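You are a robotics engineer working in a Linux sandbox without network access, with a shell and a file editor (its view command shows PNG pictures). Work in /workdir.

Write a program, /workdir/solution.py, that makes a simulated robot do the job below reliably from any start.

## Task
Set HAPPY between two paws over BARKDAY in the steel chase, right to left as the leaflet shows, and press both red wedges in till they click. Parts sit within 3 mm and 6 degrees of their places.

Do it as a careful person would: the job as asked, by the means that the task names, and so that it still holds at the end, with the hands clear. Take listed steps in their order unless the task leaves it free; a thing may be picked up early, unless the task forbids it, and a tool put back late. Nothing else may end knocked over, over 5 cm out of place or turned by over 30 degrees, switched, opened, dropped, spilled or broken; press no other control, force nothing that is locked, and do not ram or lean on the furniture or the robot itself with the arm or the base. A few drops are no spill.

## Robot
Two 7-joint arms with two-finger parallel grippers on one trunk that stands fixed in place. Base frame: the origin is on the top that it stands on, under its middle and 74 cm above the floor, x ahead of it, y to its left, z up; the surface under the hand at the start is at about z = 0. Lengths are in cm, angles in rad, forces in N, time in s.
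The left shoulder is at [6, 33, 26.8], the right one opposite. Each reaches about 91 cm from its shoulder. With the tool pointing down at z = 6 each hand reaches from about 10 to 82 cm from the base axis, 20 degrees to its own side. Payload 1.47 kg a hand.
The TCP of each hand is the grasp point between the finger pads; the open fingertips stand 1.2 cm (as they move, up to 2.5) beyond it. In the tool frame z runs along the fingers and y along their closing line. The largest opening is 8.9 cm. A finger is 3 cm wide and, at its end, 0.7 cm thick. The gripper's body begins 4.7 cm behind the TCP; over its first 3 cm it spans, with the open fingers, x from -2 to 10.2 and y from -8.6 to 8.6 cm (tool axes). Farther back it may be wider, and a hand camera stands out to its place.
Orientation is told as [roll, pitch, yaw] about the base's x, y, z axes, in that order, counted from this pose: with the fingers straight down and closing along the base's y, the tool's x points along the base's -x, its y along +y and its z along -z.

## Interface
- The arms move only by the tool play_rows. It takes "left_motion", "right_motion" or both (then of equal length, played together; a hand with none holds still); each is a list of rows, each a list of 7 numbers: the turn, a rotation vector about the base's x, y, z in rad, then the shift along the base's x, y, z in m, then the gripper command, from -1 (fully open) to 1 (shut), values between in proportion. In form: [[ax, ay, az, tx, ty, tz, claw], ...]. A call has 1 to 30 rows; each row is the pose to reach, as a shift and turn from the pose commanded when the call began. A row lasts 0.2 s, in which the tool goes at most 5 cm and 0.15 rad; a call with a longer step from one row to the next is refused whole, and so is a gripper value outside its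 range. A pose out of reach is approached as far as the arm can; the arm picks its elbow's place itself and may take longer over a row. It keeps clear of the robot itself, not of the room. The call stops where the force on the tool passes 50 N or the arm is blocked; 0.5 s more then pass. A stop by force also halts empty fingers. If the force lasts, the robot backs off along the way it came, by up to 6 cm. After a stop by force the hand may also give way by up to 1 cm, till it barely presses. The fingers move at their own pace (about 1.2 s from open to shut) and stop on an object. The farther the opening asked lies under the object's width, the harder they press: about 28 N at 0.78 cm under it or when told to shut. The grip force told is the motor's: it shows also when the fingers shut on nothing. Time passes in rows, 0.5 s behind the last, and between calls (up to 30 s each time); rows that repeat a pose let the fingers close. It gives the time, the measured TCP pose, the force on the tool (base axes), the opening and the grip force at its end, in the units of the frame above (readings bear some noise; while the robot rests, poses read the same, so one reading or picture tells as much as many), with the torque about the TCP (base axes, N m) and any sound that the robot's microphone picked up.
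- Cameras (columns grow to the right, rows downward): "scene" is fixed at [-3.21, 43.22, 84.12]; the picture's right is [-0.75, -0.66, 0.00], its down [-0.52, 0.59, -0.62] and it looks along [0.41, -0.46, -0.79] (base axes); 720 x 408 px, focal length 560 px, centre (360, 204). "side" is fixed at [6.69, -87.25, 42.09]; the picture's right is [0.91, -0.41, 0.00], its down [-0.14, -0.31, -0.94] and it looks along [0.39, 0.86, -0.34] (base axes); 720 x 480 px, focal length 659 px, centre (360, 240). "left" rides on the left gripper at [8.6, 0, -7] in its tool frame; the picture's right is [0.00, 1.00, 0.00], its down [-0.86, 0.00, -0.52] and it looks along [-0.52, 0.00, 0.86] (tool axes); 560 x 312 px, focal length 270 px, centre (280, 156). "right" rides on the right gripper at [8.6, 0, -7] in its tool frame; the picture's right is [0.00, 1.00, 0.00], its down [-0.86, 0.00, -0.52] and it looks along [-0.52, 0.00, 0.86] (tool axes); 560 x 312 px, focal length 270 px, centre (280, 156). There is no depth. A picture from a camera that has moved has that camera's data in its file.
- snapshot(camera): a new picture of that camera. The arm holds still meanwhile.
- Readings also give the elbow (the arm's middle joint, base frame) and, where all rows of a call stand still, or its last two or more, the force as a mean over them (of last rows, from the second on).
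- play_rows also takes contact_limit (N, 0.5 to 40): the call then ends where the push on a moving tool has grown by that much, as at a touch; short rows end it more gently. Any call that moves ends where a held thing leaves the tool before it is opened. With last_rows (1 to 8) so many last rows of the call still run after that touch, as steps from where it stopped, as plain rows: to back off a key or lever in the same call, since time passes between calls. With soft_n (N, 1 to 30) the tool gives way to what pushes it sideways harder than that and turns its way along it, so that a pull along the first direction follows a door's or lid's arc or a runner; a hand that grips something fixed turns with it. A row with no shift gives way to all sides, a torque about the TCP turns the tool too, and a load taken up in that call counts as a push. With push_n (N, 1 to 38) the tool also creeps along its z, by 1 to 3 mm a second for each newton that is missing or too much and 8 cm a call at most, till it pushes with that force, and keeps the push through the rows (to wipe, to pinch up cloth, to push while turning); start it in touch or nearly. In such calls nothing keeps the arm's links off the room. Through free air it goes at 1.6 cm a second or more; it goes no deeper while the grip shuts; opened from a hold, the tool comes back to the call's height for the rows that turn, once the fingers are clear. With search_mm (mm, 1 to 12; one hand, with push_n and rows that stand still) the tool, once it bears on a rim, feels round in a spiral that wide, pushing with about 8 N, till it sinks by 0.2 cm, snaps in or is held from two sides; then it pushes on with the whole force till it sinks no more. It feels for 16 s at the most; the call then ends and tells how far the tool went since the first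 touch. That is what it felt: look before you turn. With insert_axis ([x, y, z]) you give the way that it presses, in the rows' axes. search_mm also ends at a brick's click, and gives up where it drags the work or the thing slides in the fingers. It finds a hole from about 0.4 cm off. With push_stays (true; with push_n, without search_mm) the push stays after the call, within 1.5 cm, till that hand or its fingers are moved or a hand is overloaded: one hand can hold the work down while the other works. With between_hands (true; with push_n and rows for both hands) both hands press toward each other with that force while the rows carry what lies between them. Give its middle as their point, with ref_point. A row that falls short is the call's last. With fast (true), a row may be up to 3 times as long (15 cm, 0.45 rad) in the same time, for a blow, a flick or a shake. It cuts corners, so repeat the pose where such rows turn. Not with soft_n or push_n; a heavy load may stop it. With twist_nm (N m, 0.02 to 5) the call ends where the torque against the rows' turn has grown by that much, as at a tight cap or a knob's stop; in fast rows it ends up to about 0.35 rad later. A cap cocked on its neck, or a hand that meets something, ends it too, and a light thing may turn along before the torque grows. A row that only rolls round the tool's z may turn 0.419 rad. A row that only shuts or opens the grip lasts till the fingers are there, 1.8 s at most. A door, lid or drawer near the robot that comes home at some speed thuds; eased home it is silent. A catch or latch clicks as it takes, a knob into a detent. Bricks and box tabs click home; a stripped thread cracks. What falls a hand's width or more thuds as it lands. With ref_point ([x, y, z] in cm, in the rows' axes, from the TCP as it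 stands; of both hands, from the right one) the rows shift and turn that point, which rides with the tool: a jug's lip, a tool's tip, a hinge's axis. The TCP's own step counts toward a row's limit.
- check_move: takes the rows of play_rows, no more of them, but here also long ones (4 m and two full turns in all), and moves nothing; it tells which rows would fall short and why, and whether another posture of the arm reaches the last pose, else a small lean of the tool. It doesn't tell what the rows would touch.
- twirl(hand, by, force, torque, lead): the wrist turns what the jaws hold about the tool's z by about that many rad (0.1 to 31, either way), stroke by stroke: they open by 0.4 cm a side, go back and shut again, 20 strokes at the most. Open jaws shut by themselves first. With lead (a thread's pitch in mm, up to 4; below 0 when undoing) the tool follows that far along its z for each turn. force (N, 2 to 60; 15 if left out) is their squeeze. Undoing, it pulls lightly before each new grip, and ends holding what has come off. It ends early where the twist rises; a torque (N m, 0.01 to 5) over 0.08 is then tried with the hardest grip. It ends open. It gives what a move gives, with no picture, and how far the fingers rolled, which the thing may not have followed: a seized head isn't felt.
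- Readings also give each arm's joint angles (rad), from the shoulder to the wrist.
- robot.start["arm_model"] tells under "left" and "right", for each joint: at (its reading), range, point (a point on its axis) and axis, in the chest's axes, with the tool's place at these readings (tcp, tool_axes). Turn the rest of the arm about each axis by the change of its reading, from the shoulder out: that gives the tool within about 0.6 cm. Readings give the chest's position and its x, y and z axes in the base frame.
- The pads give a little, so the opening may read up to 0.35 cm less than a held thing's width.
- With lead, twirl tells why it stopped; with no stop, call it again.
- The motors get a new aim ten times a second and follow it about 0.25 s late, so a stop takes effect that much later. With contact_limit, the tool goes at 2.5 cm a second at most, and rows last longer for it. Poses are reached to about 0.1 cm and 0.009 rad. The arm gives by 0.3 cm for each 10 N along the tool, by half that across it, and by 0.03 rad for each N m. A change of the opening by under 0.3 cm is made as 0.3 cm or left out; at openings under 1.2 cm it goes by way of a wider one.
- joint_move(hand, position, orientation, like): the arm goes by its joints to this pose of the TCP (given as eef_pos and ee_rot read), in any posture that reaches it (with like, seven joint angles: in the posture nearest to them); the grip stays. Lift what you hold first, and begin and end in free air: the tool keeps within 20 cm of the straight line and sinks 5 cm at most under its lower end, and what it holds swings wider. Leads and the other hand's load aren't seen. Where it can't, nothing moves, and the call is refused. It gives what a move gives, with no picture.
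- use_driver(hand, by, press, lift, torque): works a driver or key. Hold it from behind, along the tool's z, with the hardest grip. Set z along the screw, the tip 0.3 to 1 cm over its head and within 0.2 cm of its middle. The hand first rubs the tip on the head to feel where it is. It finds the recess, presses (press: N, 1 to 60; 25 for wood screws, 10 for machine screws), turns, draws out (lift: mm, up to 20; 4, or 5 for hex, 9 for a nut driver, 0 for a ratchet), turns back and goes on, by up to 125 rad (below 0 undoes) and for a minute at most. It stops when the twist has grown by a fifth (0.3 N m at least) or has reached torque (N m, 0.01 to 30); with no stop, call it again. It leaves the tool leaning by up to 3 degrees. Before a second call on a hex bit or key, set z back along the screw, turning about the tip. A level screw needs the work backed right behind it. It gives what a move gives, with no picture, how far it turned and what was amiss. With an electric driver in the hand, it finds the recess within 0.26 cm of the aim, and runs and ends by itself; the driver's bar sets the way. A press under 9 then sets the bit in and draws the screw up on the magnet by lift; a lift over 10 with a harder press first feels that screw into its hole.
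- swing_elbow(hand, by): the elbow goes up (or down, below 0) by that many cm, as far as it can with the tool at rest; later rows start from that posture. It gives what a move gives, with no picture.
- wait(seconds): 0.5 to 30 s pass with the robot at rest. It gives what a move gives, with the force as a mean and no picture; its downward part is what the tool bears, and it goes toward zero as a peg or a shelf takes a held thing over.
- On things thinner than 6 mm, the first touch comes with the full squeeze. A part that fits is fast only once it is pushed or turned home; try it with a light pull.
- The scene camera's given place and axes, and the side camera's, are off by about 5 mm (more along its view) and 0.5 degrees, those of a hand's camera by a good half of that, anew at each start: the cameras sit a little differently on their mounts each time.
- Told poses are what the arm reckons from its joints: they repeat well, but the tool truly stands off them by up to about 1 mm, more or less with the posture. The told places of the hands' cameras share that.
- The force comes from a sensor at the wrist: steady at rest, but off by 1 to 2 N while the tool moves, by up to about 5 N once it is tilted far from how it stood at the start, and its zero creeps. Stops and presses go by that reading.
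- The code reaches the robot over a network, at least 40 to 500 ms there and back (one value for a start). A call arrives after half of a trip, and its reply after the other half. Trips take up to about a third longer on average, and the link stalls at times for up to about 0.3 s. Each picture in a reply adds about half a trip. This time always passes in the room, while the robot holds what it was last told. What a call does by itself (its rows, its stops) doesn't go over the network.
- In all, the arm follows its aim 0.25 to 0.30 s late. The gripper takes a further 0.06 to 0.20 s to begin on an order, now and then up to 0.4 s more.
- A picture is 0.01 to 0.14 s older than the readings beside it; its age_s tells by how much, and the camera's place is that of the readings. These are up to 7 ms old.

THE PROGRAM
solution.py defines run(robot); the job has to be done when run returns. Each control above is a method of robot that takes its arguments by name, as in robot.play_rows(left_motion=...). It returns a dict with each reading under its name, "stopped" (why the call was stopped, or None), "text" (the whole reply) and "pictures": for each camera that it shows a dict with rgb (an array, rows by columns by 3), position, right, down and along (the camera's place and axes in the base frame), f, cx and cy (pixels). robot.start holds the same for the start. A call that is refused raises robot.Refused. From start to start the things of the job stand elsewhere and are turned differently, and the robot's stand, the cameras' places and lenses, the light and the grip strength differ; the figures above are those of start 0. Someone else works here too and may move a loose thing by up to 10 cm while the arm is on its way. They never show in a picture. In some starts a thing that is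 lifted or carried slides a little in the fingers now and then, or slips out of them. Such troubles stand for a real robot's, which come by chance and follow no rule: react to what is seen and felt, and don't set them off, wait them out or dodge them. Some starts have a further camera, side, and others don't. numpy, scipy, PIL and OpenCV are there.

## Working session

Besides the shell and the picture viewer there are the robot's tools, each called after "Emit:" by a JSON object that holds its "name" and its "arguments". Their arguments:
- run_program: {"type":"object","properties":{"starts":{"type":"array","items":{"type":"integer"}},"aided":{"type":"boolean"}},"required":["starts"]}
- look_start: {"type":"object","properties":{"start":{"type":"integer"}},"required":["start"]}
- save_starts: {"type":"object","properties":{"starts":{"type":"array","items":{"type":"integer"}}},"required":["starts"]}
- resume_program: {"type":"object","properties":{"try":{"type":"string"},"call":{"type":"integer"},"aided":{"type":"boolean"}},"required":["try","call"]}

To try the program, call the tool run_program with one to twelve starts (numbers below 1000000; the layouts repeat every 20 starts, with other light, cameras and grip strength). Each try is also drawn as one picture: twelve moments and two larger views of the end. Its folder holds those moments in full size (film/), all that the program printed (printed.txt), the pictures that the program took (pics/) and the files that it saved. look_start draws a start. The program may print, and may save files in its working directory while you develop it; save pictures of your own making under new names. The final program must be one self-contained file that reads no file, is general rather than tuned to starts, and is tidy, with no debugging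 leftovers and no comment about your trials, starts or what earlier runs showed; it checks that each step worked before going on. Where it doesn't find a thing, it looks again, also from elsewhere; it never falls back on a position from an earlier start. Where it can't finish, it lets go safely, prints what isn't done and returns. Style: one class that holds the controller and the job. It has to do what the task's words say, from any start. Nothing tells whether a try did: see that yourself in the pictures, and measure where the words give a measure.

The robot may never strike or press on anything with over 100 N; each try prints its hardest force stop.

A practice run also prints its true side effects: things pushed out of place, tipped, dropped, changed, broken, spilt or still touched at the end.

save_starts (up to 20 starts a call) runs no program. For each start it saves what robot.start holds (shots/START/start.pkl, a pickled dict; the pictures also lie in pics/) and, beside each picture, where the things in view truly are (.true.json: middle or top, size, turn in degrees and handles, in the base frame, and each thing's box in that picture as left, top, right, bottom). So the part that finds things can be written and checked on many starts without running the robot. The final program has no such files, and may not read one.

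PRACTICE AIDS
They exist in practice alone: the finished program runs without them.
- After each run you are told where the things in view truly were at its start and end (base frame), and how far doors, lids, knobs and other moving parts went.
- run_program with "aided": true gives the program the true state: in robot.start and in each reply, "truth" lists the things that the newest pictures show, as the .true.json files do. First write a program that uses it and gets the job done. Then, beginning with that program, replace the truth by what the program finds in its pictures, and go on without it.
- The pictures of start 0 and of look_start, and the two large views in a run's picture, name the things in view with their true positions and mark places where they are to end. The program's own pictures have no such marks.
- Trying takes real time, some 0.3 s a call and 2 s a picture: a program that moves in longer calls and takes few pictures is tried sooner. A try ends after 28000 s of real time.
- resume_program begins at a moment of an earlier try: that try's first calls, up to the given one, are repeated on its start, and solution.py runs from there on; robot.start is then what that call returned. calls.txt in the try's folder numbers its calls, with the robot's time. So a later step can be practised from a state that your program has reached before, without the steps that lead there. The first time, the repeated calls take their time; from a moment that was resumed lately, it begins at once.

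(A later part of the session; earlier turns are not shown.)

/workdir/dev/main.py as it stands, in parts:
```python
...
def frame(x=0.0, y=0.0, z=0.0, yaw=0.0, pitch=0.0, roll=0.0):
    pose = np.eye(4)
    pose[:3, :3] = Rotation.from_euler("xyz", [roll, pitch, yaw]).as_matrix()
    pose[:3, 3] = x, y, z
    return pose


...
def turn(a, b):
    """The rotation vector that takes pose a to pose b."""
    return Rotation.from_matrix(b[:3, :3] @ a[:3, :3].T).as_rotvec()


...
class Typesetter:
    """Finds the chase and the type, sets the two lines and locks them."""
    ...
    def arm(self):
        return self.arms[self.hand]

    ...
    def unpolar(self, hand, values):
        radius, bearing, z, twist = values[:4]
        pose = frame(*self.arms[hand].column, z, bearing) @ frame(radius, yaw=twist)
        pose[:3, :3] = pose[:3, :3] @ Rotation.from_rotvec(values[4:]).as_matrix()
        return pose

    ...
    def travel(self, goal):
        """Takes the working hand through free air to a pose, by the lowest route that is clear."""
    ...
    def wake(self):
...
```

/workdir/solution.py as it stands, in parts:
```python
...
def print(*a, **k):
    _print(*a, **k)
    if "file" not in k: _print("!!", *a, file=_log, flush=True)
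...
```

View /workdir/tmp/a.png

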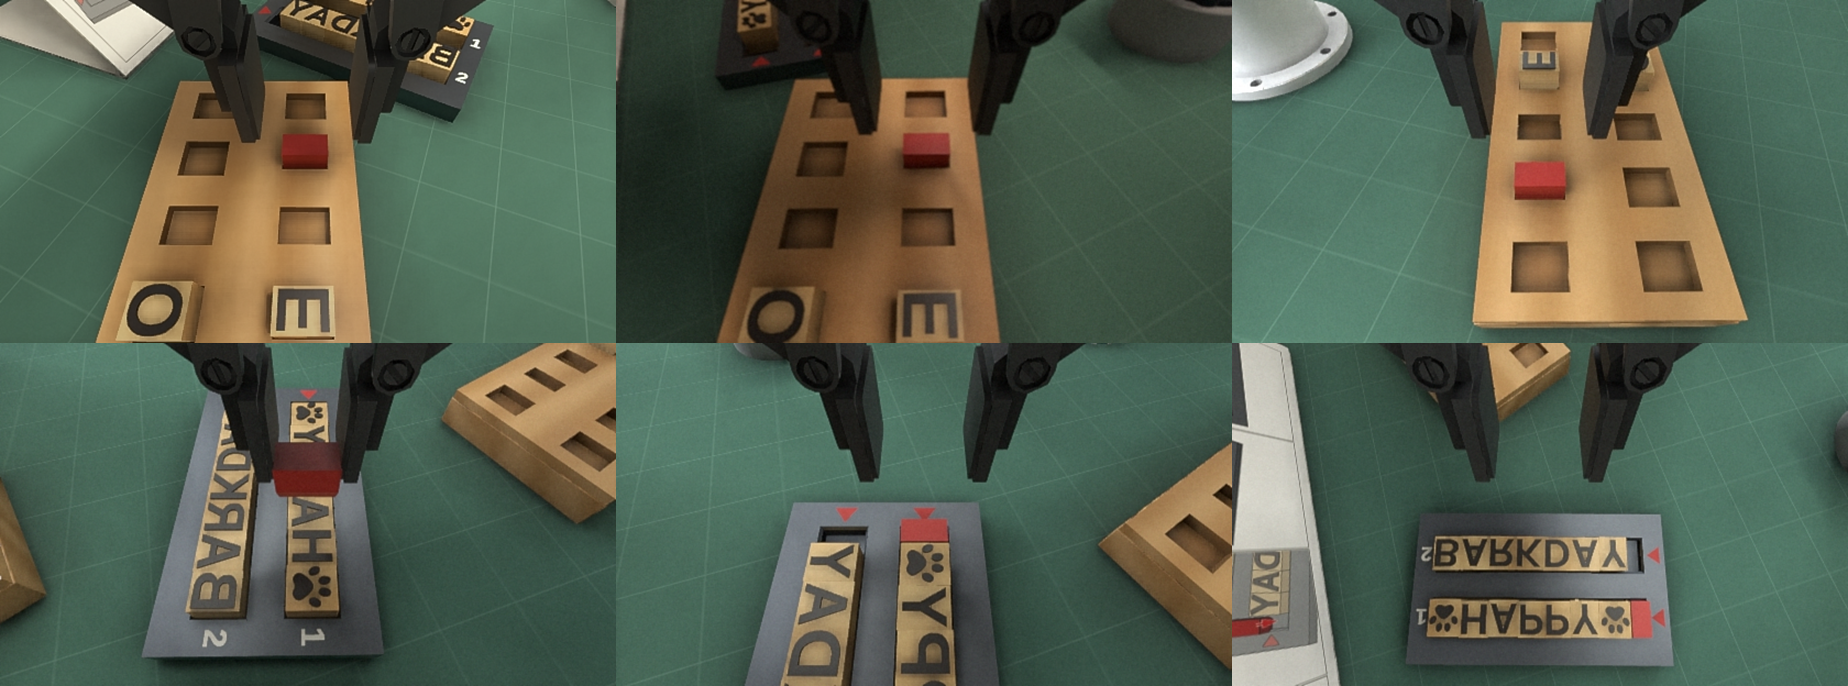

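```bash
cd /workdir; export PYTHONPATH=dev:$PYTHONPATH; cat > dev/ex8.py <<'E'


def run(robot):
    t = Typesetter(robot); t.wake()
    out = open("log.txt", "w")
    def check(hand, poses):
        s = t.arms[hand].aim
        rows = [[*turn(s, p), *(p[:3, 3] - s[:3, 3]) / 100, 0.2] for p in poses]
        return robot.check_move(**{hand + "_motion": np.array(rows).tolist()})
    t.hand = "left"; t.arm.opening = 3.6
    t.travel(frame(26, 10, 22, 1.57)); t.travel(frame(25, -10, 14, 1.57))
    first = True
    import re
    for flip in (0, 1):
        if flip:
            t.hand = "left"; t.travel(frame(25, -10, 14, -1.57))
        for bearing, r, z in ((-0.5, 25, 30), (-0.1, 25, 34), (-0.9, 24, 30), (-1.3, 24, 30), (-1.7, 24, 30)):
            t.hand = "right"; t.travel(t.unpolar("right", [r, bearing, z, np.pi, 0, 0, 0]))
            res = []
            for ang in (20, 40, 60):
                for zz in (4.4, 10.5):
                    d = np.array([np.cos(np.radians(ang)), np.sin(np.radians(ang))])
                    ds = np.arange(23, 11.9, -0.5)
                    poses = [frame(*(np.array([6, -33]) + k * d), zz, -1.57 if flip else 1.57) for k in ds]
                    o = check("left", poses)
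                    if first: print(o.keys(), o["text"], file=out); first = False
                    m = re.search(r"rows? (\d+)", o["text"])
                    res.append((ang, zz, ds[int(m.group(1)) - 1] if m and "short" in o["text"] else None, o["text"][o["text"].find("(") : o["text"].find("(") + 60]))
            print("flip", flip, "bearing", bearing, np.round(t.state["right_joint angles"], 1), np.round(t.state["left_joint angles"], 1), file=out)
            for x in res: print("    ", *x, file=out)
            out.flush()
E
cat dev/main.py dev/ex8.py > solution.py
```

```text
(no output)
```

Emit:
{"name": "run_program", "arguments": {"starts": [13]}}

```text
start 13: the program ran to its end; ended at 56 s after 80 calls; force stops 0; side effects: none; picture: runs/012_start13/film.png
truly, at the start (base frame, cm): steel type chase middle [27.8, -20.3, 0.9], turned -81.0 degrees; paw print type middle [25.0, 6.4, 3.6], turned -56.0 degrees; letter h type middle [31.4, -55.3, 3.6], turned -72.0 degrees; letter a type middle [27.4, 3.0, 3.6], turned -56.0 degrees; letter p type middle [17.7, 6.5, 3.6], turned -56.0 degrees; letter p type middle [27.6, -43.4, 3.6], turned -72.0 degrees; letter y type middle [17.9, 16.8, 3.6], turned -56.0 degrees; paw print type middle [20.5, -41.2, 3.6], turned -72.0 degrees; letter b type middle [22.6, 9.9, 3.6], turned -56.0 degrees; letter a type middle [22.5, -0.4, 3.6], turned -56.0 degrees; letter r type middle [23.1, -49.2, 3.6], turned -72.0 degrees; letter k type middle [12.9, 13.4, 3.6], turned -56.0 degrees; letter d type middle [26.3, -39.4, 3.6], turned -72.0 degrees; letter a type middle [30.1, -51.3, 3.6], turned -72.0 degrees; letter y type middle [24.4, -53.2, 3.6], turned -72.0 degrees; red locking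 wedge middle [20.1, 3.0, 3.5], turned -56.0 degrees
truly, at the end (base frame, cm): steel type chase middle [27.8, -20.3, 0.9], turned -81.0 degrees; paw print type middle [25.0, 6.4, 3.6], turned -56.0 degrees; letter h type middle [31.4, -55.3, 3.6], turned -72.0 degrees; letter a type middle [27.4, 3.0, 3.6], turned -56.0 degrees; letter p type middle [17.7, 6.5, 3.6], turned -56.0 degrees; letter p type middle [27.6, -43.4, 3.6], turned -72.0 degrees; letter y type middle [17.9, 16.8, 3.6], turned -56.0 degrees; paw print type middle [20.5, -41.2, 3.6], turned -72.0 degrees; letter b type middle [22.6, 9.9, 3.6], turned -56.0 degrees; letter a type middle [22.5, -0.4, 3.6], turned -56.0 degrees; letter r type middle [23.1, -49.2, 3.6], turned -72.0 degrees; letter k type middle [12.9, 13.4, 3.6], turned -56.0 degrees; letter d type middle [26.3, -39.4, 3.6], turned -72.0 degrees; letter a type middle [30.1, -51.3, 3.6], turned -72.0 degrees; letter y type middle [24.4, -53.2, 3.6], turned -72.0 degrees; red locking wedge middle [20.1, 3.0, 3.5], turned -56.0 degrees
```

```bash
cd /workdir; cut -c1-220 runs/012_start13/log.txt | head -90
```

```text
dict_keys(['stopped', 'text', 'left hand would fall short', 'pictures']) left hand would fall short: row 19, 20, 21, 22, 23 (row 19: the arm would meet the other arm; short by 0.7 cm and 0.0 rad; no clear posture reaches
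flip 0 bearing -0.5 [-0.5 -0.8 -0.   2.5 -0.   1.5  0. ] [ 0.5  0.1  0.7  2.2 -0.1  0.9 -0.3]
     20 4.4 14.0 (row 19: the arm would meet the other arm; short by 0.7 cm a
     20 10.5 15.0 (row 17: the arm would meet the other arm; short by 0.4 cm a
     40 4.4 16.0 (row 15: the arm would meet the other arm; short by 0.5 cm a
     40 10.5 17.5 (row 12: the arm would meet the other arm; short by 0.4 cm a
     60 4.4 17.0 (row 13: the arm would meet the other arm; short by 0.6 cm a
     60 10.5 17.0 (row 13: the arm would meet the other arm; short by 0.7 cm a
flip 0 bearing -0.1 [-0.3 -0.8  0.1  2.4  0.1  1.6 -0.1] [ 0.5  0.1  0.7  2.2 -0.1  0.9 -0.3]
     20 4.4 14.0 (row 19: the arm would meet the robot's body; short by 0.5 c
     20 10.5 13.5 (row 20: the arm would meet the other arm; short by 0.4 cm a
     40 4.4 14.5 (row 18: the arm would meet the other arm; short by 0.4 cm a
     40 10.5 16.0 (row 15: the arm would meet the other arm; short by 0.7 cm a
     60 4.4 16.5 (row 14: the arm would meet the other arm; short by 0.6 cm a
     60 10.5 17.0 (row 13: the arm would meet the other arm; short by 0.4 cm a
flip 0 bearing -0.9 [-0.7 -0.9 -0.2  2.5 -0.1  1.5  0.1] [ 0.5  0.1  0.7  2.2 -0.1  0.9 -0.3]
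     20 4.4 15.5 (row 16: the arm would meet the other arm; short by 0.5 cm a
     20 10.5 16.5 (row 14: the arm would meet the other arm; short by 0.7 cm a
     40 4.4 17.0 (row 13: the arm would meet the other arm; short by 0.4 cm a
     40 10.5 17.5 (row 12: the arm would meet the other arm; short by 0.8 cm a
     60 4.4 17.5 (row 12: the arm would meet the other arm; short by 0.6 cm a
     60 10.5 17.5 (row 12: the arm would meet the other arm; short by 0.7 cm a
flip 0 bearing -1.3 [-0.9 -0.9 -0.3  2.5 -0.2  1.5  0.2] [ 0.5  0.1  0.7  2.2 -0.1  0.9 -0.3]
     20 4.4 16.5 (row 14: the arm would meet the other arm; short by 0.4 cm a
     20 10.5 18.0 (row 11: the arm would meet the other arm; short by 0.5 cm a
     40 4.4 17.0 (row 13: the arm would meet the other arm; short by 0.7 cm a
     40 10.5 18.0 (row 11: the arm would meet the other arm; short by 0.4 cm a
     60 4.4 18.0 (row 11: the arm would meet the other arm; short by 0.7 cm a
     60 10.5 18.0 (row 11: the arm would meet the other arm; short by 0.7 cm a
flip 0 bearing -1.7 [-1.1 -0.9 -0.4  2.5 -0.3  1.5  0.4] [ 0.5  0.1  0.7  2.2 -0.1  0.9 -0.3]
     20 4.4 17.0 (row 13: the arm would meet the other arm; short by 0.5 cm a
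     20 10.5 18.5 (row 10: the arm would meet the other arm; short by 0.6 cm a
     40 4.4 18.0 (row 11: the arm would meet the other arm; short by 0.6 cm a
     40 10.5 18.0 (row 11: the arm would meet the other arm; short by 0.7 cm a
     60 4.4 19.0 (row 9: the arm would meet the other arm; short by 0.4 cm an
     60 10.5 19.0 (row 9: the arm would meet the other arm; short by 0.6 cm an
flip 1 bearing -0.5 [-0.5 -0.8 -0.   2.5 -0.   1.5  0. ] [ 0.7  0.1  0.5  2.2 -0.1  0.9  2.8]
     20 4.4 15.0 (row 17: the arm would meet the other arm; short by 0.5 cm a
     20 10.5 13.5 (row 20: the arm would meet the other arm; short by 0.7 cm a
     40 4.4 16.0 (row 15: the arm would meet the other arm; short by 0.4 cm a
     40 10.5 16.5 (row 14: the arm would meet the other arm; short by 0.3 cm a
     60 4.4 17.0 (row 13: the arm would meet the other arm; short by 0.6 cm a
     60 10.5 17.0 (row 13: the arm would meet the other arm; short by 0.7 cm a
flip 1 bearing -0.1 [-0.3 -0.8  0.1  2.4  0.1  1.6 -0.1] [ 0.7  0.1  0.5  2.2 -0.1  0.9  2.8]
     20 4.4 14.0 (row 19: the arm would meet the robot's body; short by 0.5 c
     20 10.5 12.5 (row 22: the arm would meet the other arm; short by 0.7 cm a
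     40 4.4 14.5 (row 18: the arm would meet the other arm; short by 0.7 cm a
     40 10.5 14.5 (row 18: the arm would meet the other arm; short by 0.7 cm a
     60 4.4 16.5 (row 14: the arm would meet the other arm; short by 0.8 cm a
     60 10.5 17.0 (row 13: the arm would meet the other arm; short by 0.3 cm a
flip 1 bearing -0.9 [-0.7 -0.9 -0.2  2.5 -0.1  1.5  0.1] [ 0.7  0.1  0.5  2.2 -0.1  0.9  2.8]
     20 4.4 16.0 (row 15: the arm would meet the other arm; short by 0.5 cm a
     20 10.5 15.5 (row 16: the arm would meet the other arm; short by 0.6 cm a
     40 4.4 17.0 (row 13: the arm would meet the other arm; short by 0.4 cm a
     40 10.5 17.0 (row 13: the arm would meet the other arm; short by 0.7 cm a
     60 4.4 17.5 (row 12: the arm would meet the other arm; short by 0.7 cm a
     60 10.5 17.5 (row 12: the arm would meet the other arm; short by 0.7 cm a
flip 1 bearing -1.3 [-0.9 -0.9 -0.3  2.5 -0.2  1.5  0.3] [ 0.7  0.1  0.5  2.2 -0.1  0.9  2.8]
     20 4.4 17.0 (row 13: the arm would meet the other arm; short by 0.3 cm a
     20 10.5 16.5 (row 14: the arm would meet the other arm; short by 0.7 cm a
     40 4.4 17.0 (row 13: the arm would meet the other arm; short by 0.7 cm a
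     40 10.5 17.5 (row 12: the arm would meet the other arm; short by 0.3 cm a
     60 4.4 18.0 (row 11: the arm would meet the other arm; short by 0.6 cm a
     60 10.5 18.0 (row 11: the arm would meet the other arm; short by 0.8 cm a
flip 1 bearing -1.7 [-1.1 -0.9 -0.4  2.5 -0.3  1.5  0.4] [ 0.7  0.1  0.5  2.2 -0.1  0.9  2.8]
     20 4.4 17.0 (row 13: the arm would meet the other arm; short by 0.6 cm a
     20 10.5 17.5 (row 12: the arm would meet the other arm; short by 0.3 cm a
     40 4.4 18.0 (row 11: the arm would meet the other arm; short by 0.4 cm a
     40 10.5 18.0 (row 11: the arm would meet the other arm; short by 0.5 cm a
     60 4.4 19.0 (row 9: the arm would meet the other arm; short by 0.4 cm an
     60 10.5 19.0 (row 9: the arm would meet the other arm; short by 0.4 cm an
```

```bash
cd /workdir; sed -n 113,120p runs/011_start5/calls.txt | cut -c1-200; cat > solution.py <<'E'
import numpy as np
def run(robot):
    def go(d=(0,0,0), n=1, **k):
        o = robot.play_rows(left_motion=[[0,0,0,*(np.array(d)/100*(i+1)/n).tolist(),1.0] for i in range(n)], **k)
        extra=[l for l in o["text"].split("\n") if not l.startswith(("left_","right_","chest","time")) and "joints allow" not in l]
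        print(o["time"], list(k), o["left_eef_pos"], o["left_ft_force"], o["left_opening"], o["stopped"] and o["stopped"][:60], [e[:230] for e in extra] if "search_mm" in k else "")
        return o
    x=np.array([np.cos(0.925),np.sin(0.925),0]); y=np.array([-x[1],x[0],0])
    go((0,0,-0.15)); go((0,0,0.15))
    o=go(n=2,push_n=9,search_mm=3); print(list(o.keys()))
    go()
    for off in (0.35*y, -0.3*y, 0.15*y):
        go((0,0,2),4); go(off); go((0,0,-2.3),12,contact_limit=6); go((0,0,-0.15)); go((0,0,0.15))
        go(n=2,push_n=9,search_mm=4); go()
E
```

```text
113 267.0 s play_rows
114 268.2 s play_rows
115 271.7 s play_rows
116 272.9 s play_rows
117 274.3 s play_rows
118 274.6 s snapshot
119 274.9 s snapshot
120 275.3 s snapshot
```

Emit:
{"name": "resume_program", "arguments": {"try": "011_start5", "call": 117}}

```text
start 5: the program ran to its end; ended at 331 s after 25 calls; force stops 0; side effects: type p0 is still touched; picture: runs/013_start5/film.png
truly, at the start (base frame, cm): steel type chase middle [31.9, -13.9, 0.9], turned 53.0 degrees; paw print type middle [31.6, 9.7, 3.6], turned -91.0 degrees; letter h type middle [38.1, -49.8, 3.6], turned -92.0 degrees; letter a type middle [31.5, 5.5, 3.6], turned -91.0 degrees; letter p type middle [25.7, 14.0, 3.6], turned -91.0 degrees; letter p type middle [38.5, -37.2, 3.6], turned -92.0 degrees; letter y type middle [31.8, 22.3, 3.6], turned -91.0 degrees; paw print type middle [32.6, -32.9, 3.6], turned -92.0 degrees; letter b type middle [31.7, 13.9, 3.6], turned -91.0 degrees; letter a type middle [25.5, 5.6, 3.6], turned -91.0 degrees; letter r type middle [32.4, -41.3, 3.6], turned -92.0 degrees; letter k type middle [25.8, 22.4, 3.6], turned -91.0 degrees; letter d type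 middle [38.6, -33.0, 3.6], turned -92.0 degrees; letter a type middle [38.3, -45.6, 3.6], turned -92.0 degrees; letter y type middle [32.3, -45.5, 3.6], turned -92.0 degrees; red locking wedge middle [25.6, 9.8, 3.5], turned -91.0 degrees
truly, at the end (base frame, cm): steel type chase middle [31.8, -13.9, 0.9], turned 53.0 degrees; paw print type middle [34.2, -6.8, 1.9], turned 53.0 degrees; letter h type middle [32.9, -8.6, 1.9], turned 53.0 degrees; letter a type middle [31.5, -10.3, 1.9], turned 53.0 degrees; letter p type middle [30.1, -12.2, 1.9], turned 53.0 degrees; letter p type middle [38.5, -37.2, 3.6], turned -92.0 degrees; letter y type middle [31.8, 22.3, 3.6], turned -91.0 degrees; paw print type middle [32.6, -32.9, 3.6], turned -92.0 degrees; letter b type middle [31.7, 13.9, 3.6], turned -91.0 degrees; letter a type middle [25.5, 5.6, 3.6], turned -91.0 degrees; letter r type middle [32.4, -41.3, 3.6], turned -92.0 degrees; letter k type middle [25.8, 22.4, 3.6], turned -91.0 degrees; letter d type middle [38.6, -33.0, 3.6], turned -92.0 degrees; letter a type middle [38.3, -45.6, 3.6], turned -92.0 degrees; letter y type middle [32.3, -45.5, 3.6], turned -92.0 degrees; red locking wedge middle [25.6, 9.8, 3.5], turned -91.0 degrees
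gles', 'left_elbow', 'right_eef_pos', 'right_ee_rot', 'right_ft_force', 'right_mean force', 'right_torque', 'right_opening', 'right_grasp_force', 'right_joint angles', 'right_elbow', "left joints allow a turn about the tool's z of", 'the left tool went since the first touch', 'chest position', 'chest axes', 'stopped in row 2 (left hand)', 'pictures']
280.2 [] [29.64, -12.88, 4.39] [-0.3, -0.1, 0.2] 2.52 None 
281.8 [] [29.68, -12.89, 6.4] [-0.1, -0.1, -0.1] 2.52 None 
282.8 [] [29.39, -12.65, 6.33] [-0.1, -0.3, -0.1] 2.52 None 
285.3 ['contact_limit'] [29.35, -12.66, 5.36] [-0.1, 0.2, 0.8] 2.52 stopped in row 8 (left hand): the force on the tool changed  
286.2 [] [29.36, -12.68, 5.36] [-0.2, 0.4, 2.6] 2.52 None 
287.2 [] [29.36, -12.68, 5.36] [0.1, -0.2, 0.7] 2.52 None 
290.6 ['push_n', 'search_mm'] [29.54, -12.88, 4.37] [0.0, 0.1, 1.0] 2.52 stopped in row 2 (left hand): it sank and bears again, or is ['the left tool went since the first touch: [0.17, -0.13, -1.0]', 'stopped in row 2 (left hand): it sank and bears again, or is held from two sides; the commanded pose is now the measured one']
291.6 [] [29.57, -12.89, 4.37] [-0.2, 0.2, 0.4] 2.52 None 
293.2 [] [29.58, -12.83, 6.37] [-0.1, 0.0, -0.2] 2.52 None 
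294.2 [] [29.82, -13.05, 6.38] [-0.2, -0.1, -0.1] 2.52 None 
296.6 ['contact_limit'] [29.76, -13.01, 5.29] [-0.1, 0.5, 0.4] 2.52 stopped in row 8 (left hand): the force on the tool changed  
297.6 [] [29.76, -13.05, 5.31] [-2.1, 1.3, 2.7] 2.52 None 
298.7 [] [29.78, -13.04, 5.32] [-2.1, 0.5, 1.0] 2.52 None 
303.7 ['push_n', 'search_mm'] [29.7, -12.69, 4.35] [-0.3, 0.2, 0.8] 2.52 stopped in row 2 (left hand): it sank and bears again, or is ['the left tool went since the first touch: [-0.28, 0.39, -1.0]', 'stopped in row 2 (left hand): it sank and bears again, or is held from two sides; the commanded pose is now the measured one']
304.7 [] [29.71, -12.73, 4.35] [-0.1, 0.1, 0.2] 2.52 None 
306.2 [] [29.65, -12.71, 6.33] [-0.2, -0.1, -0.1] 2.52 None 
307.2 [] [29.55, -12.6, 6.33] [-0.2, -0.1, 0.0] 2.52 None 
310.7 ['contact_limit'] [29.67, -12.65, 4.33] [0.7, -0.7, 0.6] 2.56 stopped in row 12 (left hand): the force on the tool changed 
311.7 [] [29.66, -12.64, 4.33] [2.1, -1.7, 1.3] 2.56 None 
312.7 [] [29.66, -12.64, 4.34] [2.6, -2.5, -0.7] 2.56 None 
330.1 ['push_n', 'search_mm'] [29.74, -12.64, 4.32] [-0.5, 7.0, 10.7] 2.52 None ['the left tool went since the first touch: [0.07, 0.07, -0.01]']
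331.1 [] [29.73, -12.66, 4.32] [-0.7, 6.7, 10.7] 2.52 None
```

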